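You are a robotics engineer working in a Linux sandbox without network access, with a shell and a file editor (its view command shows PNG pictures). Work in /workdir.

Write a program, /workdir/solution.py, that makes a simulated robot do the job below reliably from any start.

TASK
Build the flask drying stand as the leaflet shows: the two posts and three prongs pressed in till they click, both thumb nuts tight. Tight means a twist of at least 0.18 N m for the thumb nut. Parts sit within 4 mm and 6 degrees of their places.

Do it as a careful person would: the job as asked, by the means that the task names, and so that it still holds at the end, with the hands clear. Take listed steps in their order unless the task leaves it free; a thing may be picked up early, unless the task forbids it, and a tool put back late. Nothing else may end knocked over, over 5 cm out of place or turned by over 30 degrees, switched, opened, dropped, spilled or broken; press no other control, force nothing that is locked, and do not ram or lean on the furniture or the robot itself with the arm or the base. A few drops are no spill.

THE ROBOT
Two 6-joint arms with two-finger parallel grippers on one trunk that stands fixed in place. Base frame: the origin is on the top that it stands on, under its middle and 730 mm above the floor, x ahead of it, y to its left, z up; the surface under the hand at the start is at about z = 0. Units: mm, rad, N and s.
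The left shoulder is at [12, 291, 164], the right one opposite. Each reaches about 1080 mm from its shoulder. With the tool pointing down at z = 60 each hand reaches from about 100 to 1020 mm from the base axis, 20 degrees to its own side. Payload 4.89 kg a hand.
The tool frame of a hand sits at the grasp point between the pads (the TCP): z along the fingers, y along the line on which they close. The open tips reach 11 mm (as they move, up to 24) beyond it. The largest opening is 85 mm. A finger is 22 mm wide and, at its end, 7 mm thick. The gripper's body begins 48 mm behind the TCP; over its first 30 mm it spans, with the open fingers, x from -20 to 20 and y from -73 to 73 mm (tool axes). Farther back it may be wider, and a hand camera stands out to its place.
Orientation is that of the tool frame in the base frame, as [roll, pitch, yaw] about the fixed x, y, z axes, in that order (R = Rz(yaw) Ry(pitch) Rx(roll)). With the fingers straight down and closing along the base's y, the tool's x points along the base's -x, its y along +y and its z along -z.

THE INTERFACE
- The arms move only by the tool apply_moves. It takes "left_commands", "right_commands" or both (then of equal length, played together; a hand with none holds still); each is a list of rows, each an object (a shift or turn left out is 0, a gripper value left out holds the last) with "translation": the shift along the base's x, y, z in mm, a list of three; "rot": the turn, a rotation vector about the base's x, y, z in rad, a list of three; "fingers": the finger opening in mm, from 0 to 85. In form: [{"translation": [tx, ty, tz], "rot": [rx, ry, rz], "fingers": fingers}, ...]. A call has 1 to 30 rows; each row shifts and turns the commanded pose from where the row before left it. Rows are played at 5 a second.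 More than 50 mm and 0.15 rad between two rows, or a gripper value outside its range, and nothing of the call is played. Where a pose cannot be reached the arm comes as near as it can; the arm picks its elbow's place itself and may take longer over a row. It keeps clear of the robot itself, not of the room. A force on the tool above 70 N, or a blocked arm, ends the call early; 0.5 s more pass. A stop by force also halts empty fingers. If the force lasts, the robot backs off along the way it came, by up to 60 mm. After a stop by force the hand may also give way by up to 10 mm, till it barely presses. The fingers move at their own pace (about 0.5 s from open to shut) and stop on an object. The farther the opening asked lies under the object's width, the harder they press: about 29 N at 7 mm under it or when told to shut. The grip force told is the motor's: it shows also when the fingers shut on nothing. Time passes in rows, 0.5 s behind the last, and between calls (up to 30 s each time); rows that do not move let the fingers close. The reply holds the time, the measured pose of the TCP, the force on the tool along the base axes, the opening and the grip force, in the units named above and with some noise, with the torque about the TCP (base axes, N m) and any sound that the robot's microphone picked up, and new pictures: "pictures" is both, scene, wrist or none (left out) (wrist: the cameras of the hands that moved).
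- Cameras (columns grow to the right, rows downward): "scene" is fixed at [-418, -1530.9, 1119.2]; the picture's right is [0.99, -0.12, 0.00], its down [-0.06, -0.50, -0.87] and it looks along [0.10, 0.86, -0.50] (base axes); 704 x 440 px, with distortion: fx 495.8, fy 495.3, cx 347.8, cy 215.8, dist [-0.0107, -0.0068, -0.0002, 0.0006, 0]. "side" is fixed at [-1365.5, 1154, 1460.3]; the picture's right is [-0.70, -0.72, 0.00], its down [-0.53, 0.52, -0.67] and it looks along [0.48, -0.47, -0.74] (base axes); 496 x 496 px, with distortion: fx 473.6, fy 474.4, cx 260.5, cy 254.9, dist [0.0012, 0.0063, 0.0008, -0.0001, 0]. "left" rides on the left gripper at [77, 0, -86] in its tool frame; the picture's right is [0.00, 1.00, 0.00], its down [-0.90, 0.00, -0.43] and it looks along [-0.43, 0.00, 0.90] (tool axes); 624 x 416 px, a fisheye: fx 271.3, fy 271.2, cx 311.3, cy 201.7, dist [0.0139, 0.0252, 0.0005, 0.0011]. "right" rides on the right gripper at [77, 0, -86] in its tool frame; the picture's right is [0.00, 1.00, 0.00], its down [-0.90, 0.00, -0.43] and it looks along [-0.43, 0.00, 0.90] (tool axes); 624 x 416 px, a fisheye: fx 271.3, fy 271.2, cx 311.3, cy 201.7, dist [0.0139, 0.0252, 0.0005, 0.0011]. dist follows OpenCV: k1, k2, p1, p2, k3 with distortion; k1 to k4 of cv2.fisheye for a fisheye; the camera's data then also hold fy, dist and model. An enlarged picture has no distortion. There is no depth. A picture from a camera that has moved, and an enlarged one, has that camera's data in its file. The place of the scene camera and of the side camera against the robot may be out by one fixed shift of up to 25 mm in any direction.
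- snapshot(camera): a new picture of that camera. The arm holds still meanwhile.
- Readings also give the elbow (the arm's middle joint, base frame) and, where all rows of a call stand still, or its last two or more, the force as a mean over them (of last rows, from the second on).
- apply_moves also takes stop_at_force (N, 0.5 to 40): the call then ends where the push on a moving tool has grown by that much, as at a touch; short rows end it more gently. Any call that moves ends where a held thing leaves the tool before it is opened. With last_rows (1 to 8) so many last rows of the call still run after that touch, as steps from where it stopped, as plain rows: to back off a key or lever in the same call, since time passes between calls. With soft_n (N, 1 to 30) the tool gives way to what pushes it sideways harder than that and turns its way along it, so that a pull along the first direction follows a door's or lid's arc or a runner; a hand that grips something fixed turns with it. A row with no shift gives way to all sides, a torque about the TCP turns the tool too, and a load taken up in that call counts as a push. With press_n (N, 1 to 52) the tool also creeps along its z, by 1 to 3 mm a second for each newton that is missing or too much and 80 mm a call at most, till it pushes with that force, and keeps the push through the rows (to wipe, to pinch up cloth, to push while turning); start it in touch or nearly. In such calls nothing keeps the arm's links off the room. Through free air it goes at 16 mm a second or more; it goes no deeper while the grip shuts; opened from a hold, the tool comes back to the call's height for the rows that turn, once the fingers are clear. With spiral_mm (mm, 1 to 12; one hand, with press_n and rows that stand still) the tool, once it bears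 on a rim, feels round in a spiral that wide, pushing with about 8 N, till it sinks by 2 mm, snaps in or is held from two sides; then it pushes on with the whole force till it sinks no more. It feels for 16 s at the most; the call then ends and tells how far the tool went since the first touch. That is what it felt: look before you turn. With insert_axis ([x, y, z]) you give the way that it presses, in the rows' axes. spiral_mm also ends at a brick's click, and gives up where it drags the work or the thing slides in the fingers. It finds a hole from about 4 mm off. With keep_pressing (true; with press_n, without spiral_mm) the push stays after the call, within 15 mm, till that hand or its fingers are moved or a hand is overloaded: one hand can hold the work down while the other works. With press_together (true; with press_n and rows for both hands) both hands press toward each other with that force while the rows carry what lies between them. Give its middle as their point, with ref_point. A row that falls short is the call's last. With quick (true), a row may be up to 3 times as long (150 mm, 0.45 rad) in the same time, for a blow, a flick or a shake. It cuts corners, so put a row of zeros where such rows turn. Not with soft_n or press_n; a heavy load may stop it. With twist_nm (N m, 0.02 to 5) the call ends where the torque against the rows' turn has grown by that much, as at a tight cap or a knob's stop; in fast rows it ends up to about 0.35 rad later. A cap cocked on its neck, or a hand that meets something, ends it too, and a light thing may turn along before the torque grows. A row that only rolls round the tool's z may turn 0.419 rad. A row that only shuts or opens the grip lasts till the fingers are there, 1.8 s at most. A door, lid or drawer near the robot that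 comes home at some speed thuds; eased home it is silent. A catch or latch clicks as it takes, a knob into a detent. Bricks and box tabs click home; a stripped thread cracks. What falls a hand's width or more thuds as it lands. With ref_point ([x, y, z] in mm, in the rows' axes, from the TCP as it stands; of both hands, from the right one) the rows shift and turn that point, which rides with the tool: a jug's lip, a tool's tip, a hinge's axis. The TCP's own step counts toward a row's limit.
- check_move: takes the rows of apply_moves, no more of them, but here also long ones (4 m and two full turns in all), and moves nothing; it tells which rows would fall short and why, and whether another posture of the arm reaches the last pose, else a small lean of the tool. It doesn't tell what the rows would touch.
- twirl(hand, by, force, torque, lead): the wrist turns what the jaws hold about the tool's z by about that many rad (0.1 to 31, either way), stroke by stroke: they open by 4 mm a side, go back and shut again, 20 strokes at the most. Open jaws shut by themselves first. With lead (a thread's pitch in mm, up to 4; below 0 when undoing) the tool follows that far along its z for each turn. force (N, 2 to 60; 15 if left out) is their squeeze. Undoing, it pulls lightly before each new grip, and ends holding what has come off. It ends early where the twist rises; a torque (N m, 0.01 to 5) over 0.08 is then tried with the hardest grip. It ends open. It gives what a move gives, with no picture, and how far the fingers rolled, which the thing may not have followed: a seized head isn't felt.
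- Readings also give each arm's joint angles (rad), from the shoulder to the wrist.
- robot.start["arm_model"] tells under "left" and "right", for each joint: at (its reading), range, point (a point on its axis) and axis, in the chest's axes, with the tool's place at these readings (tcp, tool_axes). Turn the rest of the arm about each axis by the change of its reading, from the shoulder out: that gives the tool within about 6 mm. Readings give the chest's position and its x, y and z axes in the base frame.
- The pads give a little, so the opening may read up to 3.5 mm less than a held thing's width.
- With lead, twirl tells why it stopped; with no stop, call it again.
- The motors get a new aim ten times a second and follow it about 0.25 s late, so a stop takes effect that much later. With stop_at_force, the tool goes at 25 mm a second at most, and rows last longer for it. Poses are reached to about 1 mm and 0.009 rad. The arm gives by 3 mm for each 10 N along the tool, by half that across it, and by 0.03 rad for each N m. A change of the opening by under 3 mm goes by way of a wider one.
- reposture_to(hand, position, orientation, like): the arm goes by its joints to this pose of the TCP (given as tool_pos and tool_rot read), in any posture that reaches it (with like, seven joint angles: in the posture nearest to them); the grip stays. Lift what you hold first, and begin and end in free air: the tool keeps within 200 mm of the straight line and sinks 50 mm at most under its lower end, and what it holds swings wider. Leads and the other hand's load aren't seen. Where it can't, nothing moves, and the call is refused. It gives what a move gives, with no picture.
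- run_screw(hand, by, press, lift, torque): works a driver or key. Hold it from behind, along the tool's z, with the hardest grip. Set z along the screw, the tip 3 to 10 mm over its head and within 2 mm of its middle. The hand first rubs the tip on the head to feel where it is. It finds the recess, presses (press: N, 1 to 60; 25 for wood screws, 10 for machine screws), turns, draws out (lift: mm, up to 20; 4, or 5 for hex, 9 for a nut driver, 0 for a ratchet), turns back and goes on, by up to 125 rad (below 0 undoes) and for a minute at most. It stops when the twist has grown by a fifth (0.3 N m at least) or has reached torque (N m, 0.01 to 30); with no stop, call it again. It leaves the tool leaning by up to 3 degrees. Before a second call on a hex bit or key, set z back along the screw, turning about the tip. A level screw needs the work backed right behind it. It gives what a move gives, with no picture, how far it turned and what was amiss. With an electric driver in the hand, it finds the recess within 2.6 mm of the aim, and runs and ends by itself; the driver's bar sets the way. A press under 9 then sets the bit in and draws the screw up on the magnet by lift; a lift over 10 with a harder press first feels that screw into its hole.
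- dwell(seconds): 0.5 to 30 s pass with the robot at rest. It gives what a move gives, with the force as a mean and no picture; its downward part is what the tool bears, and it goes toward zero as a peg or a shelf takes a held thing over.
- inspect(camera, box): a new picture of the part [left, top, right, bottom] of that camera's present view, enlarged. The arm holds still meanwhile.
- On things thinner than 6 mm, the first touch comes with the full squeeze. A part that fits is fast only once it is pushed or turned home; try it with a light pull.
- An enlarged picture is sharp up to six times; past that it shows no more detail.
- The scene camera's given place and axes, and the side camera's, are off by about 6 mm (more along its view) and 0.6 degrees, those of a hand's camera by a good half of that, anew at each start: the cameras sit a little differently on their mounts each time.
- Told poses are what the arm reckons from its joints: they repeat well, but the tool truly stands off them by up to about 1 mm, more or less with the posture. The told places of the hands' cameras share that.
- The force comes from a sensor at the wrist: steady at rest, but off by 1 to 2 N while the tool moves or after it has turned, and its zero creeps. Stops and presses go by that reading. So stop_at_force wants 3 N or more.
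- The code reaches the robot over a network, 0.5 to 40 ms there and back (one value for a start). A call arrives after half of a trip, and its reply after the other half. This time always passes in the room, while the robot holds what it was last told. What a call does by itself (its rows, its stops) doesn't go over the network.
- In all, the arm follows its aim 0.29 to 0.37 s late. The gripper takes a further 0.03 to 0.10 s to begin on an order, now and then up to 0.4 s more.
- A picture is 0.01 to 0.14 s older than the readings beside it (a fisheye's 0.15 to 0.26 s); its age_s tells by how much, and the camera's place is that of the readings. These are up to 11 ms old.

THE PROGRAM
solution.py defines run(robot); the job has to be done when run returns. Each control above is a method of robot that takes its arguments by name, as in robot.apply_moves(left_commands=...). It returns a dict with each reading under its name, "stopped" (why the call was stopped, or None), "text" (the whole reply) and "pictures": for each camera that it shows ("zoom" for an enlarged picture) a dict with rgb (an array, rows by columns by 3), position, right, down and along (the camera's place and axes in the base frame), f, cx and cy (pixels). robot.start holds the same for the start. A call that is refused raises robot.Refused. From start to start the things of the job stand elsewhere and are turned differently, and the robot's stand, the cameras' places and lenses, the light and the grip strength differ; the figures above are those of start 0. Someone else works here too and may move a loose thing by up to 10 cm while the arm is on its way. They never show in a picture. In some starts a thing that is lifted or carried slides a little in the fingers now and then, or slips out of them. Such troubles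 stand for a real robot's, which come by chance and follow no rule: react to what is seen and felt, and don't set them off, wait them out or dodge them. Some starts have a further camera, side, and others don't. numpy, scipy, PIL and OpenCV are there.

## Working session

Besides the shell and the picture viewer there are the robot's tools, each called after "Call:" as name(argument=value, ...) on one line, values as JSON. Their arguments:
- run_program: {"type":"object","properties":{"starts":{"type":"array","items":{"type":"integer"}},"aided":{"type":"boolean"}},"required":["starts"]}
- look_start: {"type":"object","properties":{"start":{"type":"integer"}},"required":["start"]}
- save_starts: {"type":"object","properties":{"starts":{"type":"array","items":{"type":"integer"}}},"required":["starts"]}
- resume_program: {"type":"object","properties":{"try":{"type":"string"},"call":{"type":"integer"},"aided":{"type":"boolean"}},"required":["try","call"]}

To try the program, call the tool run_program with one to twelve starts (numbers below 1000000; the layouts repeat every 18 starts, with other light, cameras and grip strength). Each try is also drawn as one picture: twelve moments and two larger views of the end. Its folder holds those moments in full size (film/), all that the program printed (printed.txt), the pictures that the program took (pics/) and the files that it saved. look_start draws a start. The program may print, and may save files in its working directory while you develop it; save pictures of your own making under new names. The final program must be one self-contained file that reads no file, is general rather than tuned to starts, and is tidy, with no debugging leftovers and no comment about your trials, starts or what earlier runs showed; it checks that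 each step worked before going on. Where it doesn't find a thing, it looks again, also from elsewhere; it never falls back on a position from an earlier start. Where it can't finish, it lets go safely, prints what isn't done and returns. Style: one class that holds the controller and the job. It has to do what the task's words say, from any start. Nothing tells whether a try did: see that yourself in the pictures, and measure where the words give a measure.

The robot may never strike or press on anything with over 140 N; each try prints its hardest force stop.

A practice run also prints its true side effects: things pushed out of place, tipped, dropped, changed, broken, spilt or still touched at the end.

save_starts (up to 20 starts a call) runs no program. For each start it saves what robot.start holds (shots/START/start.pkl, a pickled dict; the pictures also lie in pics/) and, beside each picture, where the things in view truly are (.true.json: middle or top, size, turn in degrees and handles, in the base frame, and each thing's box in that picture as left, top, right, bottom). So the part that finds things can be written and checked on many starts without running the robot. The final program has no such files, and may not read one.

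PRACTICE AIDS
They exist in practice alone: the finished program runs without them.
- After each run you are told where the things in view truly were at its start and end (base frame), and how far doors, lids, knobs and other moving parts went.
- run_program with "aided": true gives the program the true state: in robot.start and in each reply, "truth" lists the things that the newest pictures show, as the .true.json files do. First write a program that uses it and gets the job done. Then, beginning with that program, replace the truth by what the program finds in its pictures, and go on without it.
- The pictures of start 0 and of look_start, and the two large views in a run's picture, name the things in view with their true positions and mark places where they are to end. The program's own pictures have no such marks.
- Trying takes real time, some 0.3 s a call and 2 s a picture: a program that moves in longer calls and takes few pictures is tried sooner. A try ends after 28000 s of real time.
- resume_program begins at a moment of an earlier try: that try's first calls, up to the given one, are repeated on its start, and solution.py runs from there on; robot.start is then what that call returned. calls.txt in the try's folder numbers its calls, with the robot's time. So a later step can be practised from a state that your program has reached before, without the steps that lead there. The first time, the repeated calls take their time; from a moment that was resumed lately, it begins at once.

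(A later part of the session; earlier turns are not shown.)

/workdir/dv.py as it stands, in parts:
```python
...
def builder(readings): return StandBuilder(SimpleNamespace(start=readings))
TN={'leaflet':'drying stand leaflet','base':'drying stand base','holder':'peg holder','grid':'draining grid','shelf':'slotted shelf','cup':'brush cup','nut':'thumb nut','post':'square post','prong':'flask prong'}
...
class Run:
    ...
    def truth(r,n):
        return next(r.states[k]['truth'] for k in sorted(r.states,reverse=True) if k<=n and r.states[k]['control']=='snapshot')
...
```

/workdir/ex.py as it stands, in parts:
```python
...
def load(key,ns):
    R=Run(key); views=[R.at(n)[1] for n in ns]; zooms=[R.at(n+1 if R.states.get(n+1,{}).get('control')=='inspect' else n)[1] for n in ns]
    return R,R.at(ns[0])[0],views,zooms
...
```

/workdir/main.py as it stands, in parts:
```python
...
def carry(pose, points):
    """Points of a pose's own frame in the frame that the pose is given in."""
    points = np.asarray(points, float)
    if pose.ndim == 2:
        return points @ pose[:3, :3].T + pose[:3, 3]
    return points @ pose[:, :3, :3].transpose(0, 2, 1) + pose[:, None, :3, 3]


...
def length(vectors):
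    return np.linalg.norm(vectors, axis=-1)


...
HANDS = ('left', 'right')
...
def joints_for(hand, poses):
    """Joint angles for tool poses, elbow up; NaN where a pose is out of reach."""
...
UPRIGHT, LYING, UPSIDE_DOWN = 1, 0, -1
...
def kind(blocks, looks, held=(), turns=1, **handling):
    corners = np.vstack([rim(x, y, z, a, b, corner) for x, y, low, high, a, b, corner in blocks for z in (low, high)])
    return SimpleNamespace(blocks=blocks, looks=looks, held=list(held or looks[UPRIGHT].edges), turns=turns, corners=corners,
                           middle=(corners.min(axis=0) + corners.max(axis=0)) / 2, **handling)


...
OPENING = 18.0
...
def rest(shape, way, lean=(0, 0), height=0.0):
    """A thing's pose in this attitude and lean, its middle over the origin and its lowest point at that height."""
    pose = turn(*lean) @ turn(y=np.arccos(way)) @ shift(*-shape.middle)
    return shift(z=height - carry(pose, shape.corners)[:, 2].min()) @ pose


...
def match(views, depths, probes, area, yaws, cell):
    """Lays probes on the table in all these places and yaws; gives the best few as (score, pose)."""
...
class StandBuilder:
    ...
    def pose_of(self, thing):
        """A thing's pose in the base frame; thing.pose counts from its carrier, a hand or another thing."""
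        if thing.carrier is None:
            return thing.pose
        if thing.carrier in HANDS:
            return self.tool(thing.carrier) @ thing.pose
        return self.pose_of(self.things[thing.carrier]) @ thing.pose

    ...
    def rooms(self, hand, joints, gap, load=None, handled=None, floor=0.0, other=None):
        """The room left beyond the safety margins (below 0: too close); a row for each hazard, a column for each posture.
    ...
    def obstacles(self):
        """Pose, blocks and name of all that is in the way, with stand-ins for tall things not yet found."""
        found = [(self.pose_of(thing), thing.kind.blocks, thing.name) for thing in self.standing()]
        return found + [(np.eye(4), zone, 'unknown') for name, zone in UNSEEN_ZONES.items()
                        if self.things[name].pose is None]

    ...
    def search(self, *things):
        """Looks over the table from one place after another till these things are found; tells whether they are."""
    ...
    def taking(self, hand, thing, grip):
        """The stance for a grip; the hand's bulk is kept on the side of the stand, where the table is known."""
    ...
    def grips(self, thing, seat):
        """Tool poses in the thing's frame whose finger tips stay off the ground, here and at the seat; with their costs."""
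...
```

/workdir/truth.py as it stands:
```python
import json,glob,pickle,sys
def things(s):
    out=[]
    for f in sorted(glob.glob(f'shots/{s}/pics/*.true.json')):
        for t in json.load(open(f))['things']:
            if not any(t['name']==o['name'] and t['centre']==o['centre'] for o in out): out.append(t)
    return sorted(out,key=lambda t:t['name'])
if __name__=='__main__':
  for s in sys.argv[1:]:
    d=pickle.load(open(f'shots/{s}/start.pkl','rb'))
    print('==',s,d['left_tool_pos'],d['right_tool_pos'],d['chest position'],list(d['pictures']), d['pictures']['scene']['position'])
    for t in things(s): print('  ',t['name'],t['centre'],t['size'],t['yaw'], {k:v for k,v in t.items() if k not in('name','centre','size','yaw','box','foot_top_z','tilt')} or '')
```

```bash
cd /workdir && cat lg.sh && for s in 66 67 68 69 70 71 72 73 74 75 76 77; do echo "== $s"; grep -n -E "TEST DROP|PRINT" runs/022_start$s/log.txt | sed -E 's/ +/ /g; s/PRINT Setback: //' | cut -c1-90 | awk -F: '{k=$2; if(k==p){c++} else {if(p!="")printf "%s:%s%s | ", l,p,(c>1?" x"c:""); p=k;c=1;l=$1}} END{printf "%s:%s x%d\n",l,p,c}'; done
```

```text
#!/bin/bash
# lg.sh run from to : compact log
f=$(ls -d /workdir/runs/$1*)/log.txt
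sed -n "${2:-1},${3:-\$}p" $f | grep -v -E "^ *(> (search|park|track|spot|measure_in_hand|measure_base|let_go)|#[0-9]+ inspect)" | grep -v -E "^ *#[0-9]+ t[0-9]+ mv[0-9]+ [lr]  .* g [0-9.]+ *$" | sed -E 's/^ +//; s/stopped in row [0-9]+ \([a-z]+ hand\): //; s/the force on the tool changed by as much.{0,60}/touch/; s/ +/ /g; s/\[ /[/g' | cut -c1-${W:-210}
== 66
249: TEST DROP cup row 10 | 254:a move ended early | 396: TEST DROP post 1 row 10 | 401:a move ended early | 861:the post 1 is nowhere to be seen x4 | 2519:found no way to handle the post 1 x2 | 2660: TEST DROP prong 1 row 0 | 2665:a move ended early | 2816: TEST DROP prong 2 row 12 | 2821:a move ended early | 2899:found no way to handle the prong 2 x6 | 3149: TEST DROP prong 3 row 4 | 3154:a move ended early | 3224:found no way to handle the prong 3 x6
== 67
184: TEST DROP cup row 8 | 189:a move ended early | 262: TEST DROP post 1 row 2 | 267:a move ended early | 403: TEST DROP post 2 row 3 | 408:a move ended early | 876: TEST DROP nut 1 row 5 | 881:a move ended early | 1224:the nut 1 is nowhere to be seen x2 | 1870:a move ended early | 2242:the nut 1 is nowhere to be seen x3 | 2966: TEST DROP nut 2 row 0 | 2971:a move ended early | 3076: TEST DROP prong 1 row 1 | 3081:a move ended early | 3152:found no way to handle the prong 1 x6 | 3400: TEST DROP prong 2 row 0 | 3405:a move ended early x1
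== 68
126: TEST DROP grid row 2 | 132:a move ended early | 244: TEST DROP cup row 3 | 249:a move ended early | 321:found no way to handle the cup x6 | 577: TEST DROP post 1 row 1 | 583:a move ended early | 678:the post 1 did not go home | 738: TEST DROP post 2 row 0 | 743:a move ended early | 860: TEST DROP shelf row 6 | 865:a move ended early | 921:found no way to handle the shelf x6 | 1080: TEST DROP prong 1 row 9 | 1085:a move ended early | 1156:found no way to handle the prong 1 x6 | 1403: TEST DROP prong 2 row 4 | 1408:a move ended early | 1649:found no way to handle the prong 2 x6
== 69
207:a move ended early | 375: TEST DROP post 1 row 0 | 381:a move ended early | 798: TEST DROP nut 1 row 0 | 803:a move ended early | 906: TEST DROP nut 2 row 3 | 911:a move ended early | 1198:the base is not where it was seen | 1282:the base is nowhere to be seen | 1678:the base is not where it was seen | 1761:the base is nowhere to be seen x6
== 70
331: TEST DROP post 1 row 0 | 337:a move ended early | 463: TEST DROP post 2 row 0 | 468:a move ended early | 636:found no way to handle the post 2 x6 | 886: TEST DROP prong 1 row 0 | 891:a move ended early x1
== 71
149: TEST DROP grid row 11 | 154:a move ended early | 209:the fingers did not close on the grid | 359: TEST DROP cup row 1 | 364:a move ended early | 497: TEST DROP post 1 row 4 | 502:a move ended early | 649: TEST DROP post 2 row 7 | 654:a move ended early | 1097:the post 2 is nowhere to be seen x6 | 3326: TEST DROP prong 1 row 5 | 3331:a move ended early | 3406:found no way to handle the prong 1 x6 | 3725: TEST DROP prong 3 row 13 | 3730:a move ended early x1
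== 72
248: TEST DROP post 1 row 0 | 253:a move ended early | 479: TEST DROP nut 1 row 5 | 484:a move ended early x3 | 1035: TEST DROP nut 2 row 0 | 1041:a move ended early | 1391:the nut 2 is nowhere to be seen x6 | 3204: TEST DROP prong 3 row 0 | 3209:a move ended early x2 | 3337:found no way to handle the prong 3 x5
== 73
208: TEST DROP cup row 7 | 213:a move ended early | 334: TEST DROP post 1 row 0 | 340:a move ended early x2 | 687: TEST DROP nut 1 row 7 | 692:a move ended early | 942: TEST DROP nut 2 row 1 | 947:a move ended early | 1023:found no way to handle the nut 2 x6 | 1273: TEST DROP prong 1 row 4 | 1278:a move ended early | 1349:found no way to handle the prong 1 x6 | 1663: TEST DROP prong 3 row 4 | 1668:a move ended early | 1739:found no way to handle the prong 3 x6
== 74
191: TEST DROP cup row 7 | 196:a move ended early | 272:found no way to handle the cup x6 | 518: TEST DROP post 1 row 0 | 524:a move ended early | 698: TEST DROP shelf row 3 | 703:a move ended early | 759:found no way to handle the shelf x6 | 915: TEST DROP prong 1 row 6 | 920:a move ended early | 1015:found no way to handle the prong 1 x6 | 1261: TEST DROP prong 2 row 3 | 1266:a move ended early | 1431:the prong 2 did not go home x2 | 1634: TEST DROP prong 3 row 3 | 1639:a move ended early | 1710:found no way to handle the prong 3 x6
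== 75
199: TEST DROP cup row 0 | 204:a move ended early | 323: TEST DROP post 1 row 2 | 329:a move ended early | 940:the post 2 is not where it was seen | 1144: TEST DROP post 2 row 0 | 1149:a move ended early | 1416: TEST DROP nut 1 row 2 | 1422:a move ended early | 1519:found no way to handle the nut 1 x6 | 1825: TEST DROP prong 1 row 1 | 1831:a move ended early | 2093: TEST DROP prong 3 row 3 | 2099:a move ended early x1
== 76
191: TEST DROP cup row 1 | 196:a move ended early | 333: TEST DROP post 1 row 4 | 338:a move ended early | 643: TEST DROP nut 1 row 2 | 648:a move ended early | 874:the nut 1 is nowhere to be seen x3 | 1491:found no way to handle the nut 1 x3 | 1733: TEST DROP prong 2 row 4 | 1738:a move ended early x1
== 77
213: TEST DROP cup row 6 | 218:a move ended early | 293:found no way to handle the cup x6 | 744: TEST DROP post 1 row 3 | 749:a move ended early | 1128:the post 1 is nowhere to be seen | 1427:found no way to handle the post 1 x5 | 1628: TEST DROP post 2 row 0 | 1634:a move ended early | 1818: TEST DROP prong 2 row 3 | 1823:a move ended early | 1917:found no way to handle the prong 2 x6 | 2163: TEST DROP prong 3 row 6 | 2168:a move ended early | 2355:the prong 3 did not go home x2
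```

```bash
cd /workdir && cat dv.py && W=200 ./lg.sh 022_start68 244 345; echo; W=200 ./lg.sh 022_start68 860 935
```

```text
import pickle,glob,json,sys,re,time,os
os.environ['OMP_NUM_THREADS']='1'; os.environ['OPENBLAS_NUM_THREADS']='1'
import truth
exec(compile(''.join(open(f).read() for f in sorted(glob.glob('/workdir/src/*.py'))),'/workdir/main.py','exec'))
open('/workdir/main.py','w').write(''.join(open(f).read() for f in sorted(glob.glob('/workdir/src/*.py'))))
np.set_printoptions(suppress=True,precision=2,linewidth=200)
def surveys():
    for d in sorted(glob.glob('/workdir/runs/01[34]_*')):
        n=int(d.split('start')[1]); yield n,pickle.load(open(d+'/survey.pkl','rb'))
def builder(readings): return StandBuilder(SimpleNamespace(start=readings))
TN={'leaflet':'drying stand leaflet','base':'drying stand base','holder':'peg holder','grid':'draining grid','shelf':'slotted shelf','cup':'brush cup','nut':'thumb nut','post':'square post','prong':'flask prong'}
def yaw_of(T): return np.degrees(np.arctan2(T[1,0],T[0,0]))
def draw(view,edges,pose,im=None,col=(255,0,255)):
    if im is None: im=np.clip(view.image*130,0,255).astype(np.uint8)[:,:,::-1].copy()
    for c,_ in edges:
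        for u in project(view,outline_samples(view,carry(pose,c))[0]):
            if abs(u).max()<5000: cv2.circle(im,(int(u[0]*16),int(u[1]*16)),8,col,-1,cv2.LINE_AA,4)
    return im
class Run:
    def __init__(r,key):
        r.dir=sorted(glob.glob('/workdir/runs/%s*'%key))[0]; r.states=pickle.load(open(r.dir+'/states.pkl','rb'))
        fs=sorted([f for f in glob.glob(r.dir+'/pics/*.png') if not os.path.basename(f).startswith('000')],key=lambda f:int(os.path.basename(f).split('_')[0]))
        ks=[k for k in sorted(r.states) if 'truth' in r.states[k]]
        r.files=dict(zip(ks,fs))
    def pic(r,n):
        p=json.load(open(r.files[n][:-3]+'json')); p['rgb']=cv2.imread(r.files[n])[:,:,::-1].copy(); return p
    def at(r,n):
        st=r.states[n]; s=builder(st['readings'])
        for k,(p,c) in st['things'].items():
            if k in s.things: s.things[k].pose,s.things[k].carrier=p,c
        for k,t in s.things.items(): t.found=st["flags"][k][0] if "flags" in st else t.pose is not None
        s.mount_error=st['mount']; s.table_colour=dict(st['colour']); s.calibrated={h for h in HANDS if st['mount'][h].any()}
        return s,s.view_from(st['args']['camera'],r.pic(n))
    def truth(r,n):
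        return next(r.states[k]['truth'] for k in sorted(r.states,reverse=True) if k<=n and r.states[k]['control']=='snapshot')
def sheet(ims,cols,scale=1,out='/workdir/v/a.png'):
    H=max(i.shape[0] for i in ims); ims=[np.pad(i,((0,H-i.shape[0]),(0,624-i.shape[1]),(0,0))) for i in ims]
    ims+=[0*ims[0]]*(-len(ims)%cols)
    cv2.imwrite(out,cv2.resize(np.vstack([np.hstack(ims[i:i+cols]) for i in range(0,len(ims),cols)]),None,fx=scale,fy=scale,interpolation=cv2.INTER_AREA))
TEST DROP cup row 3
#132 t184 mv8 r [327.6, -38.5, 270.1] F [0.3, 0.1, 1.0] Tz -0.02 g 54.9 HEARD thud
< EXC bring RuntimeError('a move ended early: test drop')
< EXC install RuntimeError('a move ended early: test drop')
PRINT Setback: a move ended early: test drop
> lose cup
> install cup
> pick cup
#136 snapshot right 
> in_place cup
< in_place False at [327.7 -38.3 35. ] yaw -28.2 tilt 0.1 | TRUE d [-202.3 88.7 11. ] yaw -112.0 tilt 90 
> glimpse cup
cand cup () [(0.96, 554.0, -135.0), (0.96, 563.0, -141.0), (0.95, 551.0, -133.0)]
< glimpse (array([531., -127., 24.]), 0)
> examine cup
#139 snapshot right 
#142 snapshot right 
#145 snapshot right 
#148 snapshot right 
cand cup (45,) [(0.77, 531.0, -135.0), (0.69, 547.0, -140.0), (0.67, 533.0, -139.0)]
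cand cup (45,) [(0.97, 563.0, -140.0), (0.92, 563.0, -138.0), (0.9, 502.0, -114.0)]
cand cup (45,) [(0.77, 528.0, -135.0), (0.69, 530.0, -137.0), (0.68, 541.0, -148.0)]
fit cup q 0.95 seen 0.57 moved [0.09 -0.03 0.19] [0. 0. 0.] 
< examine True at [530.3 -126.8 24.2] yaw 158.4 tilt 90.0 | TRUE d [0.3 0.2 0.2] yaw -112.0 tilt 90 
plan cup None 0.1s
< pick False
> shift_aside cup
> pick cup
plan cup None 0.1s
< pick False
> pick cup
plan cup None 0.1s
< pick False
> pick cup
plan cup None 0.1s
< pick False
> pick cup
plan cup None 0.1s
< pick False
> pick cup
plan cup None 0.1s
< pick False
> pick cup
plan cup None 0.1s
< pick False
> pick cup
plan cup None 0.2s
< pick False
> pick cup
plan cup None 0.2s
< pick False
> pick cup
plan cup None 0.2s
< pick False
> pick cup
plan cup None 0.2s
< pick False
> pick cup
plan cup None 0.2s
< pick False
> pick cup
plan cup None 0.2s
< pick False
< EXC shift_aside RuntimeError('found no way to handle the cup')
< EXC install RuntimeError('found no way to handle the cup')
PRINT Setback: found no way to handle the cup
> install cup
> pick cup
plan cup None 0.1s
< pick False
> shift_aside cup
> pick cup
plan cup None 0.1s
< pick False
> pick cup
plan cup None 0.1s
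< pick False
> pick cup
plan cup None 0.1s
< pick False
> pick cup
plan cup None 0.1s
< pick False
> pick cup
plan cup None 0.1s
< pick False
> pick cup
plan cup None 0.1s
< pick False
> pick cup

TEST DROP shelf row 6
< EXC bring RuntimeError('a move ended early: test drop')
< EXC install RuntimeError('a move ended early: test drop')
PRINT Setback: a move ended early: test drop
> lose shelf
> install shelf
> pick shelf
#319 snapshot left 
> in_place shelf
> sits shelf
fit shelf q 0.23 seen 0.84 moved [-0.11 -1.65 -0.18] [-4. 0. -3.] 
< sits False
< in_place False at [350.6 63.4 5.6] yaw 83.2 tilt 0.4 | TRUE d [-101.4 -74.6 0.6] yaw -84.0 tilt 180 
> glimpse shelf
cand shelf () [(0.98, 452.0, 139.0), (0.84, 446.0, 141.0), (0.79, 351.0, 48.0)]
< glimpse (array([452., 139., 5.]), 1)
> examine shelf
#323 snapshot left 
#326 snapshot left 
#329 snapshot left 
#332 snapshot left 
cand shelf (45,) [(0.97, 451.0, 138.0), (0.93, 454.0, 140.0), (0.86, 450.0, 138.0)]
fit shelf q 1.00 seen 0.93 moved [-0.01 0.01 0.2 ] [1. -0. 0.] 
< examine True at [452. 138.7 5.2] yaw 96.3 tilt 0.1 | TRUE d [0. 0.7 0.2] yaw -84.0 tilt 180 
plan shelf None 0.5s
< pick False
> shift_aside shelf
> pick shelf
plan shelf None 0.6s
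< pick False
> pick shelf
plan shelf None 0.5s
< pick False
> pick shelf
plan shelf None 0.5s
< pick False
> pick shelf
plan shelf None 0.5s
< pick False
> pick shelf
plan shelf None 0.6s
< pick False
> pick shelf
plan shelf None 0.6s
< pick False
< EXC shift_aside RuntimeError('found no way to handle the shelf')
< EXC install RuntimeError('found no way to handle the shelf')
PRINT Setback: found no way to handle the shelf
> install shelf
> pick shelf
plan shelf None 0.6s
< pick False
> shift_aside shelf
> pick shelf
plan shelf None 0.7s
< pick False
> pick shelf
plan shelf None 0.6s
< pick False
> pick shelf
plan shelf None 0.7s
< pick False
```

```bash
cd /workdir && cat ed.py ex.py sh2.py; cat p1.py | head -40
```

```text
def sub(f,a,b):
    f='/workdir/'+f; s=open(f).read(); assert s.count(a)==1,(f,a,s.count(a)); open(f,'w').write(s.replace(a,b))
def between(f,a,b,new):
    f='/workdir/'+f; s=open(f).read(); assert s.count(a)==1,(f,a,s.count(a)); i=s.index(a); j=s.index(b,i) if b else len(s); open(f,'w').write(s[:i]+new+s[j:])
A,B,V,C,D,E_,F,G=['src/'+n+'.py' for n in 'a_geom b_parts b_vision c_motion d_see e_find f_plan g_job'.split()]
# ex.py run n... : replay an examine (snapshots n...) offline, verbose
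from dv import *
def load(key,ns):
    R=Run(key); views=[R.at(n)[1] for n in ns]; zooms=[R.at(n+1 if R.states.get(n+1,{}).get('control')=='inspect' else n)[1] for n in ns]
    return R,R.at(ns[0])[0],views,zooms
def tilt(P): return np.degrees(np.arccos(np.clip(P[2,2],-1,1)))
if __name__=='__main__':
    R,s,views,zooms=load(sys.argv[1],[int(a) for a in sys.argv[5:]]); th=s.things[sys.argv[2]]; th.pose=shift(float(sys.argv[3]),float(sys.argv[4]))
    lf=s.loose_fit
    def loud(t,v,g):
        f=lf(t,v,g); print('guess',carry(g,t.kind.middle).round(),'t%.0f'%tilt(g),g[:2,2].round(1),'->',carry(f.pose,t.kind.middle).round(1),'t%.0f q%.2f s%.2f e%.2f'%(tilt(f.pose),f.quality,f.seen,f.evidence),'taken' if s.taken(t,f.pose) else ''); return f
    s.loose_fit=loud
    P=s.resting_pose(th,views,zooms); print(P if P is None else (carry(P,th.kind.middle),tilt(P)))
    print([(t['centre'],t['tilt']) for t in R.truth(int(sys.argv[5])) if t['name']==TN[th.name.split()[0]]])
# sh2.py run n1 n2 ... : montage of pictures (zooms allowed), 312 px tall cells
from dv import *
R=Run(sys.argv[1]); ims=[]
for n in map(int,sys.argv[2:]):
    im=cv2.imread(R.files[n]); k=416/max(im.shape[0],im.shape[1]*416/624); im=cv2.resize(im,None,fx=k,fy=k,interpolation=cv2.INTER_AREA); cv2.putText(im,str(n),(5,20),0,0.7,(0,0,255),2); ims.append(im[:416,:624])
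h=[np.pad(i,((0,416-i.shape[0]),(0,0),(0,0))) for i in ims]; rows=[[]]
for i in h:
    if sum(j.shape[1] for j in rows[-1])+i.shape[1]>1700: rows.append([])
    rows[-1].append(i)
rows=[np.hstack(r) for r in rows]; W=max(r.shape[1] for r in rows)
cv2.imwrite('v/a.png',np.vstack([np.pad(r,((0,0),(0,W-r.shape[1]),(0,0))) for r in rows]))
from dv import *
def world(L,start=None):
    d=pickle.load(open(f'shots/{L}/start.pkl','rb')); s=builder(d); th=truth.things(L)
    nuts=[t for t in th if t['name']=='thumb nut']
    for name in NAMES[:8]:
        c=[t for t in th if t['name']==TN[name.split()[0]]]
        if name=='nut 2': c=c[1:]
        if not c and name=='holder':
            c=sorted([t for t in th if t['name']=='flask prong'],key=lambda t:-t['centre'][1])
        if c: s.things[name].pose=shift(*c[0]['centre'][:2])@turn(z=np.radians(c[0]['yaw']))
    return s
if __name__=='__main__':
  for L in range(int(sys.argv[1]),18,2):
    s=world(L); out=[]; t=time.time()
    for name,seat in SEATS.items():
        th=s.things[name]
        if th.pose is None: out.append(name+' ??'); s.things[name].pose=seat; th.carrier='base'; continue
        p=s.plan(th,s.things['base'].pose@seat)
        out.append(name+' NONE' if p is None else '%s %s t%.0f x%.0f c%.1f'%(name[:2],p.hand[0],np.degrees(np.arccos(min(1,-p.contact[2,2]))),p.grip[0,3],p.cost))
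        th.pose=seat; th.carrier='base'
    print(L,' | '.join(out),'%.0fs'%(time.time()-t))
```

```bash
cd /workdir && cat > nw.py <<'E'
# nw.py : why is there no plan in the "found no way" cases of run 022
from dv import *
import collections
def cases(run='022'):
    for d in sorted(glob.glob('runs/%s_start*'%run)):
        L=open(d+'/log.txt').read().split('\n'); seen=set(); n=0
        for l in L:
            m=re.match(r' *#(\d+) ',l)
            if m: n=int(m.group(1))
            m=re.search(r'PRINT Setback: found no way to handle the (.*)',l)
            if m and m.group(1) not in seen: seen.add(m.group(1)); yield d.split('/')[1],m.group(1),n
def state(key,name,n):
    R=Run(key); marks=pickle.load(open(R.dir+'/marks.pkl','rb')); st=marks[n]
    s=builder(st['readings'])
    for k,t in s.things.items(): (t.pose,t.carrier),(t.found,t.done)=st['things'][k],st['flags'][k]
    return R,s
if __name__=='__main__':
  pickle.dump([(key,name,n,pickle.load(open('runs/'+key+'/marks.pkl','rb'))[n]) for key,name,n in cases()],open('nw.pkl','wb'))
  for key,name,n in cases():
    R,s=state(key,name,n); th=s.things[name]
    # the state at the next install is later than the failing plan
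    P=s.pose_of(th); c=carry(P,th.kind.middle); tr=min([t for t in R.truth(n) if t['name']==TN[name.split()[0]]] or [None],key=lambda t:length(c-t['centre']) if t else 0)
    names=['house','self','fore','other','mast','floor']+[o[2] for o in s.obstacles()]
    best=[]
    for way in (UPRIGHT,LYING):
      if way in th.kind.looks:
        for _,_,grip in s.grips(th,rest(th.kind,way)):
          for hand in HANDS:
            q=joints_for(hand,P@grip)
            if np.isfinite(q).all():
                r=s.rooms(hand,q,th.kind.width+OPENING,handled=name)[:,0]; best.append((r.min(),names[r.argmin()],hand[0],way,s.taking(hand,th,grip) is not None))
    best.sort(reverse=True)
    print(key[-2:],name,th.carrier,c.round(),'tilt %.0f'%np.degrees(np.arccos(P[2,2])),'true',tr and (tr['centre'],tr['tilt']),'n',len(best),'takings',sum(b[-1] for b in best),[(round(b[0]),*b[1:4]) for b in best[:3]])
E
python3 nw.py
```

```text
66 post 1 None [412. 226.  37.] tilt 77 true ([263.0, 99.0, 31.0], 90) n 130 takings 0 [(-32, 'leaflet', 'r', 1), (-32, 'leaflet', 'r', 1), (-32, 'leaflet', 'r', 1)]
66 prong 2 None [ 65. 108.   7.] tilt 90 true ([65.0, 108.0, 7.0], 91) n 96 takings 0 [(-6, 'mast', 'r', 0), (-6, 'mast', 'l', 0), (-9, 'prong 2', 'r', 0)]
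66 prong 3 None [241. -86.  20.] tilt 76 true ([240.0, -86.0, 20.0], 76) n 90 takings 0 [(-4, 'base', 'l', 0), (-5, 'base', 'l', 0), (-5, 'base', 'l', 0)]
67 prong 1 None [ 492. -142.    7.] tilt 90 true ([493.0, -142.0, 7.0], 91) n 96 takings 0 [(-3, 'leaflet', 'l', 0), (-3, 'leaflet', 'l', 0), (-3, 'leaflet', 'r', 0)]
68 cup None [ 530. -127.   24.] tilt 90 true ([530.0, -127.0, 24.0], 90) n 84 takings 0 [(-18, 'leaflet', 'r', 1), (-18, 'leaflet', 'r', 0), (-20, 'leaflet', 'r', 0)]
68 shelf None [452. 139.   5.] tilt 0 true ([452.0, 138.0, 5.0], 180) n 178 takings 0 [(-31, 'leaflet', 'r', 1), (-31, 'leaflet', 'r', 1), (-31, 'leaflet', 'r', 1)]
68 prong 1 None [399.  35.   7.] tilt 90 true ([399.0, 34.0, 7.0], 91) n 96 takings 0 [(-8, 'base', 'r', 0), (-8, 'base', 'r', 0), (-8, 'base', 'r', 0)]
68 prong 2 None [ 434. -149.   23.] tilt 106 true ([433.0, -149.0, 24.0], 106) n 80 takings 0 [(-1, 'cup', 'r', 0), (-1, 'cup', 'r', 0), (-1, 'cup', 'l', 0)]
70 post 2 None [ 411. -380.   25.] tilt 90 true ([411.0, -380.0, 26.0], 90) n 102 takings 0 [(-9, 'prong 1', 'r', 0), (-9, 'cup', 'l', 0), (-11, 'prong 1', 'r', 0)]
71 prong 1 None [530.  23.   7.] tilt 90 true ([530.0, 23.0, 7.0], 91) n 96 takings 0 [(-32, 'leaflet', 'r', 1), (-32, 'leaflet', 'r', 1), (-32, 'leaflet', 'r', 1)]
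72 prong 3 None [236. 131.   7.] tilt 90 true ([237.0, 132.0, 7.0], 91) n 88 takings 0 [(-8, 'base', 'r', 0), (-8, 'base', 'r', 0), (-8, 'base', 'l', 0)]
73 nut 2 None [524. -46.   9.] tilt 180 true ([525.0, -46.0, 9.0], 180) n 129 takings 0 [(-14, 'leaflet', 'r', 0), (-14, 'leaflet', 'r', 0), (-14, 'leaflet', 'l', 0)]
73 prong 1 None [452.  21.   8.] tilt 90 true ([452.0, 20.0, 7.0], 91) n 96 takings 0 [(-9, 'base', 'l', 0), (-9, 'prong 1', 'l', 0), (-16, 'shelf', 'l', 0)]
73 prong 3 None [455. -51.   7.] tilt 90 true None n 96 takings 0 [(-9, 'base', 'r', 0), (-9, 'base', 'l', 0), (-11, 'base', 'l', 0)]
74 cup None [ 177. -267.   24.] tilt 90 true ([177.0, -268.0, 24.0], 90) n 54 takings 5 [(7, 'floor', 'l', 0), (7, 'floor', 'l', 0), (7, 'floor', 'l', 0)]
74 shelf None [375.  88.   5.] tilt 0 true ([375.0, 88.0, 5.0], 0) n 172 takings 0 [(7, 'floor', 'r', 1), (7, 'floor', 'r', 1), (7, 'floor', 'l', 1)]
74 prong 1 None [ 331. -166.   22.] tilt 73 true ([332.0, -166.0, 22.0], 73) n 92 takings 0 [(-8, 'post 2', 'r', 0), (-8, 'post 2', 'r', 0), (-8, 'post 2', 'r', 0)]
74 prong 3 None [ 349. -205.    8.] tilt 90 true ([348.0, -206.0, 7.0], 91) n 92 takings 0 [(-8, 'prong 1', 'r', 0), (-8, 'prong 1', 'r', 0), (-8, 'prong 1', 'l', 0)]
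75 nut 1 None [537. 104.   9.] tilt 0 true ([537.0, 104.0, 11.0], 16) n 322 takings 0 [(-10, 'leaflet', 'r', 0), (-10, 'leaflet', 'r', 0), (-10, 'leaflet', 'r', 0)]
76 nut 1 None [ 420. -377.   14.] tilt 90 true ([421.0, -376.0, 14.0], 90) n 24 takings 0 [(-4, 'holder', 'l', 1), (-5, 'holder', 'l', 1), (-5, 'holder', 'l', 1)]
77 cup None [391.   3.  30.] tilt 100 true ([391.0, 2.0, 30.0], 100) n 80 takings 0 [(-31, 'leaflet', 'r', 0), (-31, 'leaflet', 'r', 0), (-31, 'leaflet', 'l', 0)]
77 post 1 None [412. 160.  41.] tilt 101 true ([342.0, 33.0, 31.0], 90) n 116 takings 0 [(-32, 'leaflet', 'r', 1), (-32, 'leaflet', 'r', 1), (-32, 'leaflet', 'r', 1)]
77 prong 2 None [ 404. -125.    8.] tilt 90 true ([404.0, -126.0, 7.0], 91) n 96 takings 0 [(-31, 'leaflet', 'r', 0), (-31, 'leaflet', 'r', 0), (-31, 'leaflet', 'r', 0)]
```

```bash
cd /workdir && for d in runs/01[5-9]_* runs/020_* runs/022_*; do [ -f $d/log.txt ] && awk -v d=$d '/> install/{p=$3" "$4} /STOP/ && !/touch|changed by as much|twist|torque/{print d, p, substr($0,1,400)}' $d/log.txt | sed -E 's/ +/ /g; s/runs\///; s/\[[^]]*\] F \[[^]]*\] Tz [-0-9.]+//; s/stopped in row//' | cut -c1-170; done | grep -v -i "reached\|grown\|sank" | head -50
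```

```text
015_start0 #191 t247 mv4 r  g 0.0 STOP  4 (right hand): the held thing left the tool; the commanded pose is now the measured one 
016_start1 #228 t312 mv25 l  g 0.0 STOP  15 (left hand): the held thing left the tool; the commanded pose is now the measured one HEARD thud
016_start11 #89 t135 mv5 r  g 0.0 STOP  3 (right hand): the held thing left the tool; the commanded pose is now the measured one 
016_start5 #64 t101 mv6 r  g 0.0 STOP  6 (right hand): the held thing left the tool; the commanded pose is now the measured one 
018_start3 post 1 #145 t234 mv15 r  g 0.0 STOP  8 (right hand): the held thing left the tool; the commanded pose is now the measured one HEARD thud
019_start39 #286 t510 mv7 l  g 0.0 STOP  1 (left hand): the held thing left the tool; the commanded pose is now the measured one 
019_start45 #236 t399 mv4 r  g 0.0 STOP  4 (right hand): the held thing left the tool; the commanded pose is now the measured one 
020_start54 grid #78 t127 mv5 r  g 0.0 STOP  5 (right hand): the held thing left the tool; the commanded pose is now the measured one HEARD thud
020_start54 shelf #224 t340 mv5 l  g 0.0 STOP  5 (left hand): the held thing left the tool; the commanded pose is now the measured one 
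020_start58 post 1 #127 t203 mv11 l  g 0.0 STOP  1 (left hand): the held thing left the tool; the commanded pose is now the measured one 
020_start61 post 1 #126 t200 mv4 r  g 0.0 STOP  3 (right hand): the held thing left the tool; the commanded pose is now the measured one 
020_start61 shelf #201 t314 mv5 l  g 0.0 STOP  5 (left hand): the held thing left the tool; the commanded pose is now the measured one HEARD thud
020_start64 grid #85 t150 mv9 r  g 0.0 STOP  5 (right hand): the held thing left the tool; the commanded pose is now the measured one HEARD thud
020_start65 cup #115 t177 mv25 r  g 0.0 STOP  10 (right hand): the held thing left the tool; the commanded pose is now the measured one 
022_start69 cup #110 t174 mv5 r  g 0.0 STOP  5 (right hand): the held thing left the tool; the commanded pose is now the measured one HEARD thud
022_start72 nut 1 #346 t562 mv8 r  g 0.0 STOP  4 (right hand): the held thing left the tool; the commanded pose is now the measured one HEARD thud
022_start72 nut 1 #445 t768 mv7 r  g 0.0 STOP  7 (right hand): the held thing left the tool; the commanded pose is now the measured one HEARD thud
022_start72 prong 3 #1815 t3653 mv10 r  g 0.0 STOP  10 (right hand): the held thing left the tool; the commanded pose is now the measured one HEARD thud, thud
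022_start73 post 1 #202 t315 mv11 l  g 0.0 STOP  1 (left hand): the held thing left the tool; the commanded pose is now the measured one 
```

```bash
cd /workdir && W=180 ./lg.sh 022_start69 1130 1300 | head -90
```

```text
> install prong 2
> pick prong 2
plan prong 2 ('right', array([452., -178., 128.]), 'tilt 0', 'cost 0.3') 1.5s
#573 snapshot right 
fit prong 2 q 0.87 seen 1.00 moved [-0.46 -0.29 0.21] [1. 1. -4.] 
< track True at [452. -178.1 70.4] yaw 88.3 tilt 0.1 | TRUE d [-0. -0.1 0.4] yaw -105.0 tilt 0 
#576 snapshot right 
fit prong 2 q 0.90 seen 1.00 moved [-0.01 -0.27 0.25] [-1. -1. -3.] 
< track True at [451.8 -178.3 70.7] yaw 88.4 tilt 0.1 | TRUE d [-0.2 -0.3 0.7] yaw -105.0 tilt 0 
> grasp prong 2 right
#581 t968 mv11 r {'stop_at_force': 7} [452.4, -178.7, 127.9] F [0.4, -0.1, 0.1] Tz 0.01 g 31.7 
> bring prong 2 right
#588 snapshot right 
fit prong 2 q 0.84 seen 0.77 moved [-0.04 -0.42 -0.45] [-2. -0. 0.] 
< measure_in_hand True at [295. 154. 271.3] yaw 127.3 tilt 0.4 | TRUE d [0. 0. 0.3] yaw -70.0 tilt 1 inhand [0.28 -0.76 122.11] pitch 0.1
fit base q 0.82 seen 0.25 moved [0.76 0.3 -0.03] [-0. 0. 1.] 
cand base (25,) [(0.79, 248.0, 158.0), (0.32, 261.0, 140.0), (0.3, 272.0, 135.0)]
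fit base q 0.79 seen 0.25 moved [0.98 -1.18 -0.1 ] [-0. 0. 2.] 
< spot False at [248.2 156.8 25.3] yaw 127.3 tilt 0.1 | TRUE d [-0.8 -0.2 -0.7] yaw 127.0 tilt 0 
cand base (130,) [(0.65, 250.0, 158.0), (0.39, 225.0, 179.0), (0.35, 270.0, 186.0)]
< spot False at [248.2 156.8 25.3] yaw 127.3 tilt 0.1 | TRUE d [-0.8 -0.2 -0.7] yaw 127.0 tilt 0 
< track False at [248.2 156.8 25.3] yaw 127.3 tilt 0.1 | TRUE d [-0.8 -0.2 -0.7] yaw 127.0 tilt 0 
#592 snapshot right 
fit base q 0.83 seen 0.25 moved [0.89 0.63 0.02] [-0. 0. -1.] 
cand base (25,) [(0.84, 248.0, 156.0), (0.44, 262.0, 138.0), (0.34, 250.0, 170.0)]
fit base q 0.83 seen 0.24 moved [1.28 0.81 0.01] [-0. 0. 5.] 
< spot False at [248.2 156.8 25.3] yaw 127.3 tilt 0.1 | TRUE d [-0.8 -0.2 -0.7] yaw 127.0 tilt 0 
cand base (130,) [(0.6, 250.0, 159.0), (0.51, 230.0, 139.0), (0.41, 266.0, 135.0)]
< spot False at [248.2 156.8 25.3] yaw 127.3 tilt 0.1 | TRUE d [-0.8 -0.2 -0.7] yaw 127.0 tilt 0 
< track False at [248.2 156.8 25.3] yaw 127.3 tilt 0.1 | TRUE d [-0.8 -0.2 -0.7] yaw 127.0 tilt 0 
#597 snapshot right 
> lose base
< EXC measure_base RuntimeError('the base is not where it was seen')
< EXC bring RuntimeError('the base is not where it was seen')
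< EXC install RuntimeError('the base is not where it was seen')
PRINT Setback: the base is not where it was seen
> install prong 2
#601 snapshot right 
cand base (None,) [(0.57, 249.0, 160.0), (0.32, 239.0, 180.0), (0.32, 211.0, 209.0)]
< spot False at [248.2 156.8 26.2] yaw 127.3 tilt 0.1 | TRUE d [-0.8 -0.2 0.2] yaw 127.0 tilt 0 
#605 snapshot right 
cand base (None,) [(0.62, 250.0, 159.0), (0.46, 226.0, 177.0), (0.38, 301.0, 234.0)]
< spot False at [248.2 156.8 26.2] yaw 127.3 tilt 0.1 | TRUE d [-0.8 -0.2 0.2] yaw 127.0 tilt 0 
#608 snapshot right 
cand base (None,) [(0.66, 252.0, 160.0), (0.51, 265.0, 175.0), (0.38, 272.0, 160.0)]
< spot False at [248.2 156.8 26.2] yaw 127.3 tilt 0.1 | TRUE d [-0.8 -0.2 0.2] yaw 127.0 tilt 0 
#610 snapshot right 
cand base (None,) [(0.61, 256.0, 155.0), (0.49, 239.0, 153.0), (0.46, 244.0, 174.0)]
< spot False at [248.2 156.8 26.2] yaw 127.3 tilt 0.1 | TRUE d [-0.8 -0.2 0.2] yaw 127.0 tilt 0 
#613 snapshot right 
cand base (None,) [(0.26, 421.0, 17.0), (0.23, -12.0, -48.0), (0.23, -43.0, -49.0)]
< spot False at [248.2 156.8 26.2] yaw 127.3 tilt 0.1 | TRUE d [-0.8 -0.2 0.2] yaw 127.0 tilt 0 
#616 snapshot left 
cand base (None,) [(0.63, 253.0, 157.0), (0.5, 268.0, 172.0), (0.48, 235.0, 151.0)]
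< spot False at [248.2 156.8 26.2] yaw 127.3 tilt 0.1 | TRUE d [-0.8 -0.2 0.2] yaw 127.0 tilt 0 
#619 snapshot left 
cand base (None,) [(0.5, 254.0, 155.0), (0.4, 268.0, 141.0), (0.34, 271.0, 160.0)]
< spot False at [248.2 156.8 26.2] yaw 127.3 tilt 0.1 | TRUE d [-0.8 -0.2 0.2] yaw 127.0 tilt 0 
#622 snapshot right 
cand base (None,) [(0.65, 255.0, 155.0), (0.55, 272.0, 175.0), (0.5, 261.0, 171.0)]
< spot False at [248.2 156.8 26.2] yaw 127.3 tilt 0.1 | TRUE d [-0.8 -0.2 0.2] yaw 127.0 tilt 0 
#625 snapshot right 
cand base (None,) [(0.43, 276.0, 108.0), (0.33, 260.0, 96.0), (0.29, 344.0, 141.0)]
< spot False at [248.2 156.8 26.2] yaw 127.3 tilt 0.1 | TRUE d [-0.8 -0.2 0.2] yaw 127.0 tilt 0 
#627 snapshot right 
cand base (None,) [(0.56, 250.0, 159.0), (0.34, 269.0, 169.0), (0.32, 263.0, 140.0)]
< spot False at [248.2 156.8 26.2] yaw 127.3 tilt 0.1 | TRUE d [-0.8 -0.2 0.2] yaw 127.0 tilt 0 
#629 snapshot right 
cand base (None,) [(0.66, 252.0, 156.0), (0.4, 270.0, 102.0), (0.39, 248.0, 140.0)]
< spot False at [248.2 156.8 26.2] yaw 127.3 tilt 0.1 | TRUE d [-0.8 -0.2 0.2] yaw 127.0 tilt 0 
#632 snapshot left 
cand base (None,) [(0.44, 250.0, 156.0), (0.34, 265.0, 157.0), (0.34, 248.0, 173.0)]
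< spot False at [248.2 156.8 26.2] yaw 127.3 tilt 0.1 | TRUE d [-0.8 -0.2 0.2] yaw 127.0 tilt 0 
#635 snapshot left 
cand base (None,) [(0.65, 252.0, 156.0), (0.55, 233.0, 155.0), (0.47, 237.0, 140.0)]
< spot False at [248.2 156.8 26.2] yaw 127.3 tilt 0.1 | TRUE d [-0.8 -0.2 0.2] yaw 127.0 tilt 0 
#637 snapshot left 
cand base (None,) [(0.54, 249.0, 159.0), (0.43, 240.0, 140.0), (0.38, 228.0, 83.0)]
< spot False at [248.2 156.8 26.2] yaw 127.3 tilt 0.1 | TRUE d [-0.8 -0.2 0.2] yaw 127.0 tilt 0 
< EXC install RuntimeError('the base is nowhere to be seen')
PRINT Setback: the base is nowhere to be seen
> install prong 2
#639 snapshot left 
cand base (None,) [(0.68, 251.0, 160.0), (0.47, 230.0, 178.0), (0.4, 233.0, 153.0)]
< spot False at [248.2 156.8 26.2] yaw 127.3 tilt 0.1 | TRUE d [-0.8 -0.2 0.2] yaw 127.0 tilt 0 
#641 snapshot left 
cand base (None,) [(0.69, 248.0, 160.0), (0.35, 189.0, 81.0), (0.33, 255.0, 143.0)]
< spot False at [248.2 156.8 26.2] yaw 127.3 tilt 0.1 | TRUE d [-0.8 -0.2 0.2] yaw 127.0 tilt 0 
#643 snapshot left 
cand base (None,) [(0.61, 250.0, 158.0), (0.32, 257.0, 141.0), (0.32, 269.0, 168.0)]
```

```bash
cd /workdir && for a in "66 401 620" "77 749 900" "71 654 830"; do set -- $a; echo "=== $1"; W=150 ./lg.sh 022_start$1 $2 $3 | grep -E "glimpse \(|glimpse N|< examine|^cand|snapshot" | awk '/snapshot/{s=$1; if(!a)a=$1; next} /^cand.*\(45/{next} {print a"-"s, $0; a=""}' | head -14; done
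```

```text
=== 66
#196-#196 cand post 1 () [(0.96, 176.0, 99.0), (0.96, 163.0, 151.0), (0.96, 146.0, 120.0)]
-#196 < glimpse (array([300., -116., 97.]), 1)
#200-#209 < examine False at [256. 185.8 73. ] yaw -88.7 tilt 0.2 | TRUE d [-7. 86.8 42. ] yaw -84.0 tilt 90 
#212-#212 cand post 1 () [(0.96, 139.0, 105.0), (0.96, 149.0, 109.0), (0.96, 100.0, 104.0)]
-#212 < glimpse (array([149., 93., 96.]), 1)
#215-#225 < examine False at [256. 185.8 73. ] yaw -88.7 tilt 0.2 | TRUE d [-7. 86.8 42. ] yaw -84.0 tilt 90 
#228-#228 cand post 1 () [(0.96, 134.0, 121.0), (0.96, 143.0, 129.0), (0.96, 96.0, 120.0)]
-#228 < glimpse (array([181., -165., 72.]), 1)
#231-#240 < examine False at [256. 185.8 73. ] yaw -88.7 tilt 0.2 | TRUE d [-7. 86.8 42. ] yaw -84.0 tilt 90 
#243-#243 cand post 1 () [(0.96, 239.0, -256.0), (0.96, 256.0, -249.0), (0.96, 315.0, -142.0)]
-#243 < glimpse (array([314., -158., 96.]), 1)
#249-#258 < examine False at [256. 185.8 73. ] yaw -88.7 tilt 0.2 | TRUE d [-7. 86.8 42. ] yaw -84.0 tilt 90 
#261-#261 cand post 1 () [(0.96, 216.0, -239.0), (0.96, 227.0, -229.0), (0.96, 308.0, -139.0)]
-#261 < glimpse (array([199., -242., 72.]), 1)
=== 77
#245-#245 cand post 1 () [(0.96, 170.0, -18.0), (0.96, 170.0, 113.0), (0.96, 184.0, -7.0)]
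-#245 < glimpse (array([153., -20., 72.]), 1)
#248-#258 < examine False at [297.9 111.7 73.1] yaw 15.7 tilt 1.0 | TRUE d [-44.1 78.7 42.1] yaw 52.0 tilt 90 
#261-#261 cand post 1 () [(0.96, 153.0, 105.0), (0.96, 164.0, 104.0), (0.96, 115.0, 106.0)]
-#261 < glimpse (array([149., 97., 96.]), 1)
#263-#272 < examine False at [297.9 111.7 73.1] yaw 15.7 tilt 1.0 | TRUE d [-44.1 78.7 42.1] yaw 52.0 tilt 90 
#276-#276 cand post 1 () [(0.96, 159.0, 123.0), (0.96, 160.0, -9.0), (0.96, 170.0, 124.0)]
-#276 < glimpse (array([406., 208., 42.]), 0)
#278-#287 < examine False at [297.9 111.7 73.1] yaw 15.7 tilt 1.0 | TRUE d [-44.1 78.7 42.1] yaw 52.0 tilt 90 
#290-#290 cand post 1 () [(0.96, 196.0, -88.0), (0.96, 214.0, -92.0), (0.96, 155.0, -88.0)]
-#290 < glimpse (array([334., -182., 97.]), 1)
#295-#304 < examine False at [297.9 111.7 73.1] yaw 15.7 tilt 1.0 | TRUE d [-44.1 78.7 42.1] yaw 52.0 tilt 90 
#307-#307 cand post 1 () [(0.96, 172.0, -70.0), (0.96, 185.0, -71.0), (0.96, 327.0, -177.0)]
-#307 < glimpse (array([325., -48., 31.]), 0)
=== 71
#331-#331 cand post 2 () [(0.96, 268.0, -103.0), (0.96, 288.0, -21.0), (0.96, 265.0, -83.0)]
-#331 < glimpse (array([269., -122., 72.]), 1)
#335-#344 < examine False at [206.3 130. 73. ] yaw -122.8 tilt 0.1 | TRUE d [-79.7 80. -24. ] yaw -116.0 tilt 0 
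#347-#347 cand post 2 () [(0.96, 273.0, -16.0), (0.96, 267.0, -2.0), (0.96, 237.0, -18.0)]
-#347 < glimpse (array([605., 218., 7.]), 0)
#350-#359 < examine False at [206.3 130. 73. ] yaw -122.8 tilt 0.1 | TRUE d [-79.7 80. -24. ] yaw -116.0 tilt 0 
#362-#362 cand post 2 () [(0.95, 366.0, 25.0), (0.94, 538.0, 214.0), (0.94, 537.0, -71.0)]
-#362 < glimpse (array([351., 15., 96.]), 1)
#365-#374 < examine False at [206.3 130. 73. ] yaw -122.8 tilt 0.1 | TRUE d [-79.7 80. -24. ] yaw -116.0 tilt 0 
#377-#377 cand post 2 () [(0.96, 331.0, -116.0), (0.96, 353.0, -28.0), (0.96, 341.0, -99.0)]
-#377 < glimpse (array([321., -132., 72.]), 1)
#380-#389 < examine False at [206.3 130. 73. ] yaw -122.8 tilt 0.1 | TRUE d [-79.7 80. -24. ] yaw -116.0 tilt 0 
#392-#392 cand post 2 () [(0.92, 240.0, 38.0), (0.92, 544.0, 65.0), (0.92, 542.0, -79.0)]
-#392 < glimpse (array([578., 450., 73.]), 1)
```

```bash
cd /workdir && for a in "67 881 1100" "72 1041 1250" "76 648 860"; do set -- $a; echo "=== $1"; W=150 ./lg.sh 022_start$1 $2 $3 | grep -E "glimpse \(|glimpse N|< examine|^cand|snapshot" | awk '/snapshot/{s=$1; if(!a)a=$1; next} /^cand.*\(45/{next} {print a"-"s, $0; a=""}' | head -14; done
```

```text
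=== 67
#488-#488 cand nut 1 () [(0.96, 112.0, -324.0), (0.93, 404.0, -120.0), (0.89, 422.0, -117.0)]
-#488 < glimpse (array([112., -324., 33.]), 1)
#493-#503 < examine False at [445.9 108.5 9. ] yaw 29.2 tilt 0.1 | TRUE d [84.9 95.5 -29. ] yaw -104.0 tilt 90 
#507-#507 cand nut 1 () [(0.97, 323.0, -364.0), (0.96, 324.0, -366.0), (0.95, 327.0, -343.0)]
-#507 < glimpse (array([327., -342., 33.]), 1)
#510-#519 < examine False at [445.9 108.5 9. ] yaw 29.2 tilt 0.1 | TRUE d [84.9 95.5 -29. ] yaw -104.0 tilt 90 
#522-#522 cand nut 1 () [(0.92, 418.0, -120.0), (0.91, 424.0, -118.0), (0.89, 418.0, -105.0)]
-#522 < glimpse (array([569., -63., 33.]), 1)
#525-#534 < examine False at [445.9 108.5 9. ] yaw 29.2 tilt 0.1 | TRUE d [84.9 95.5 -29. ] yaw -104.0 tilt 90 
#538-#538 cand nut 1 () [(0.97, 332.0, -345.0), (0.97, 331.0, -347.0), (0.97, 325.0, -365.0)]
-#538 < glimpse (array([410., -271., 38.]), 0)
#541-#550 < examine False at [445.9 108.5 9. ] yaw 29.2 tilt 0.1 | TRUE d [84.9 95.5 -29. ] yaw -104.0 tilt 90 
#553-#553 cand nut 1 () [(0.96, 353.0, 8.0), (0.96, 353.0, 8.0), (0.84, 562.0, 217.0)]
-#553 < glimpse (array([353., 8., 33.]), -1)
=== 72
#504-#504 cand nut 2 () [(0.97, 219.0, -98.0), (0.97, 217.0, -99.0), (0.96, 220.0, -84.0)]
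-#504 < glimpse (array([457., -7., 33.]), -1)
#507-#516 < examine False at [475.5 10.7 9.1] yaw 8.2 tilt 0.3 | TRUE d [18.5 15.7 0.1] yaw 61.0 tilt 180 
#519-#519 cand nut 2 () [(0.96, 406.0, -329.0), (0.95, 407.0, -327.0), (0.95, 411.0, -370.0)]
-#519 < glimpse (array([416., -363., 38.]), 0)
#521-#530 < examine False at [475.5 10.7 9.1] yaw 8.2 tilt 0.3 | TRUE d [18.5 15.7 0.1] yaw 61.0 tilt 180 
#533-#533 cand nut 2 () [(0.98, 220.0, -102.0), (0.98, 216.0, -103.0), (0.97, 229.0, -104.0)]
-#533 < glimpse (array([223., -98., 38.]), 0)
#535-#544 < examine False at [475.5 10.7 9.1] yaw 8.2 tilt 0.3 | TRUE d [18.5 15.7 0.1] yaw 61.0 tilt 180 
#548-#548 cand nut 2 () [(0.98, 217.0, -109.0), (0.98, 214.0, -109.0), (0.96, 211.0, -99.0)]
-#548 < glimpse None
#551-#551 cand nut 2 () [(0.98, 209.0, -105.0), (0.97, 211.0, -105.0), (0.95, 206.0, -95.0)]
-#551 < glimpse (array([404., -324., 33.]), 1)
#553-#562 < examine False at [475.5 10.7 9.1] yaw 8.2 tilt 0.3 | TRUE d [18.5 15.7 0.1] yaw 61.0 tilt 180 
=== 76
#341-#341 cand nut 1 () [(0.96, 206.0, 138.0), (0.96, 215.0, 136.0), (0.96, 390.0, -86.0)]
-#341 < glimpse (array([395., -78., 38.]), 0)
#344-#353 < examine False at [355.4 -237. 9. ] yaw 23.3 tilt 0.1 | TRUE d [-65.6 139. -5. ] yaw 65.0 tilt 90 
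#356-#356 cand nut 1 () [(0.98, 393.0, -74.0), (0.98, 394.0, -72.0), (0.97, 402.0, -76.0)]
-#356 < glimpse (array([416., -370., 33.]), 1)
#358-#367 < examine False at [355.4 -237. 9. ] yaw 23.3 tilt 0.1 | TRUE d [-65.6 139. -5. ] yaw 65.0 tilt 90 
#370-#370 cand nut 1 () [(0.98, 399.0, -74.0), (0.98, 400.0, -72.0), (0.97, 389.0, -76.0)]
-#370 < glimpse None
#372-#372 cand nut 1 () [(0.98, 406.0, -66.0), (0.98, 405.0, -65.0), (0.97, 413.0, -57.0)]
-#372 < glimpse None
#375-#375 cand nut 1 () [(0.98, 399.0, -62.0), (0.98, 399.0, -62.0), (0.96, 393.0, -52.0)]
-#375 < glimpse None
#379-#379 cand nut 1 () [(0.98, 404.0, -50.0), (0.98, 404.0, -51.0), (0.97, 413.0, -49.0)]
-#379 < glimpse (array([452., -345., 38.]), 0)
```

```bash
cd /workdir && python3 sh2.py 022_start66 196 228 && cp v/a.png v/b.png && python3 sh2.py 022_start71 331 362 && cp v/a.png v/c.png && python3 sh2.py 022_start77 245 276 && python3 -c "
import cv2,numpy as np
cv2.imwrite('v/a.png',np.vstack([cv2.imread('v/%s.png'%k) for k in 'bca']))"
```

```text
(no output)
```

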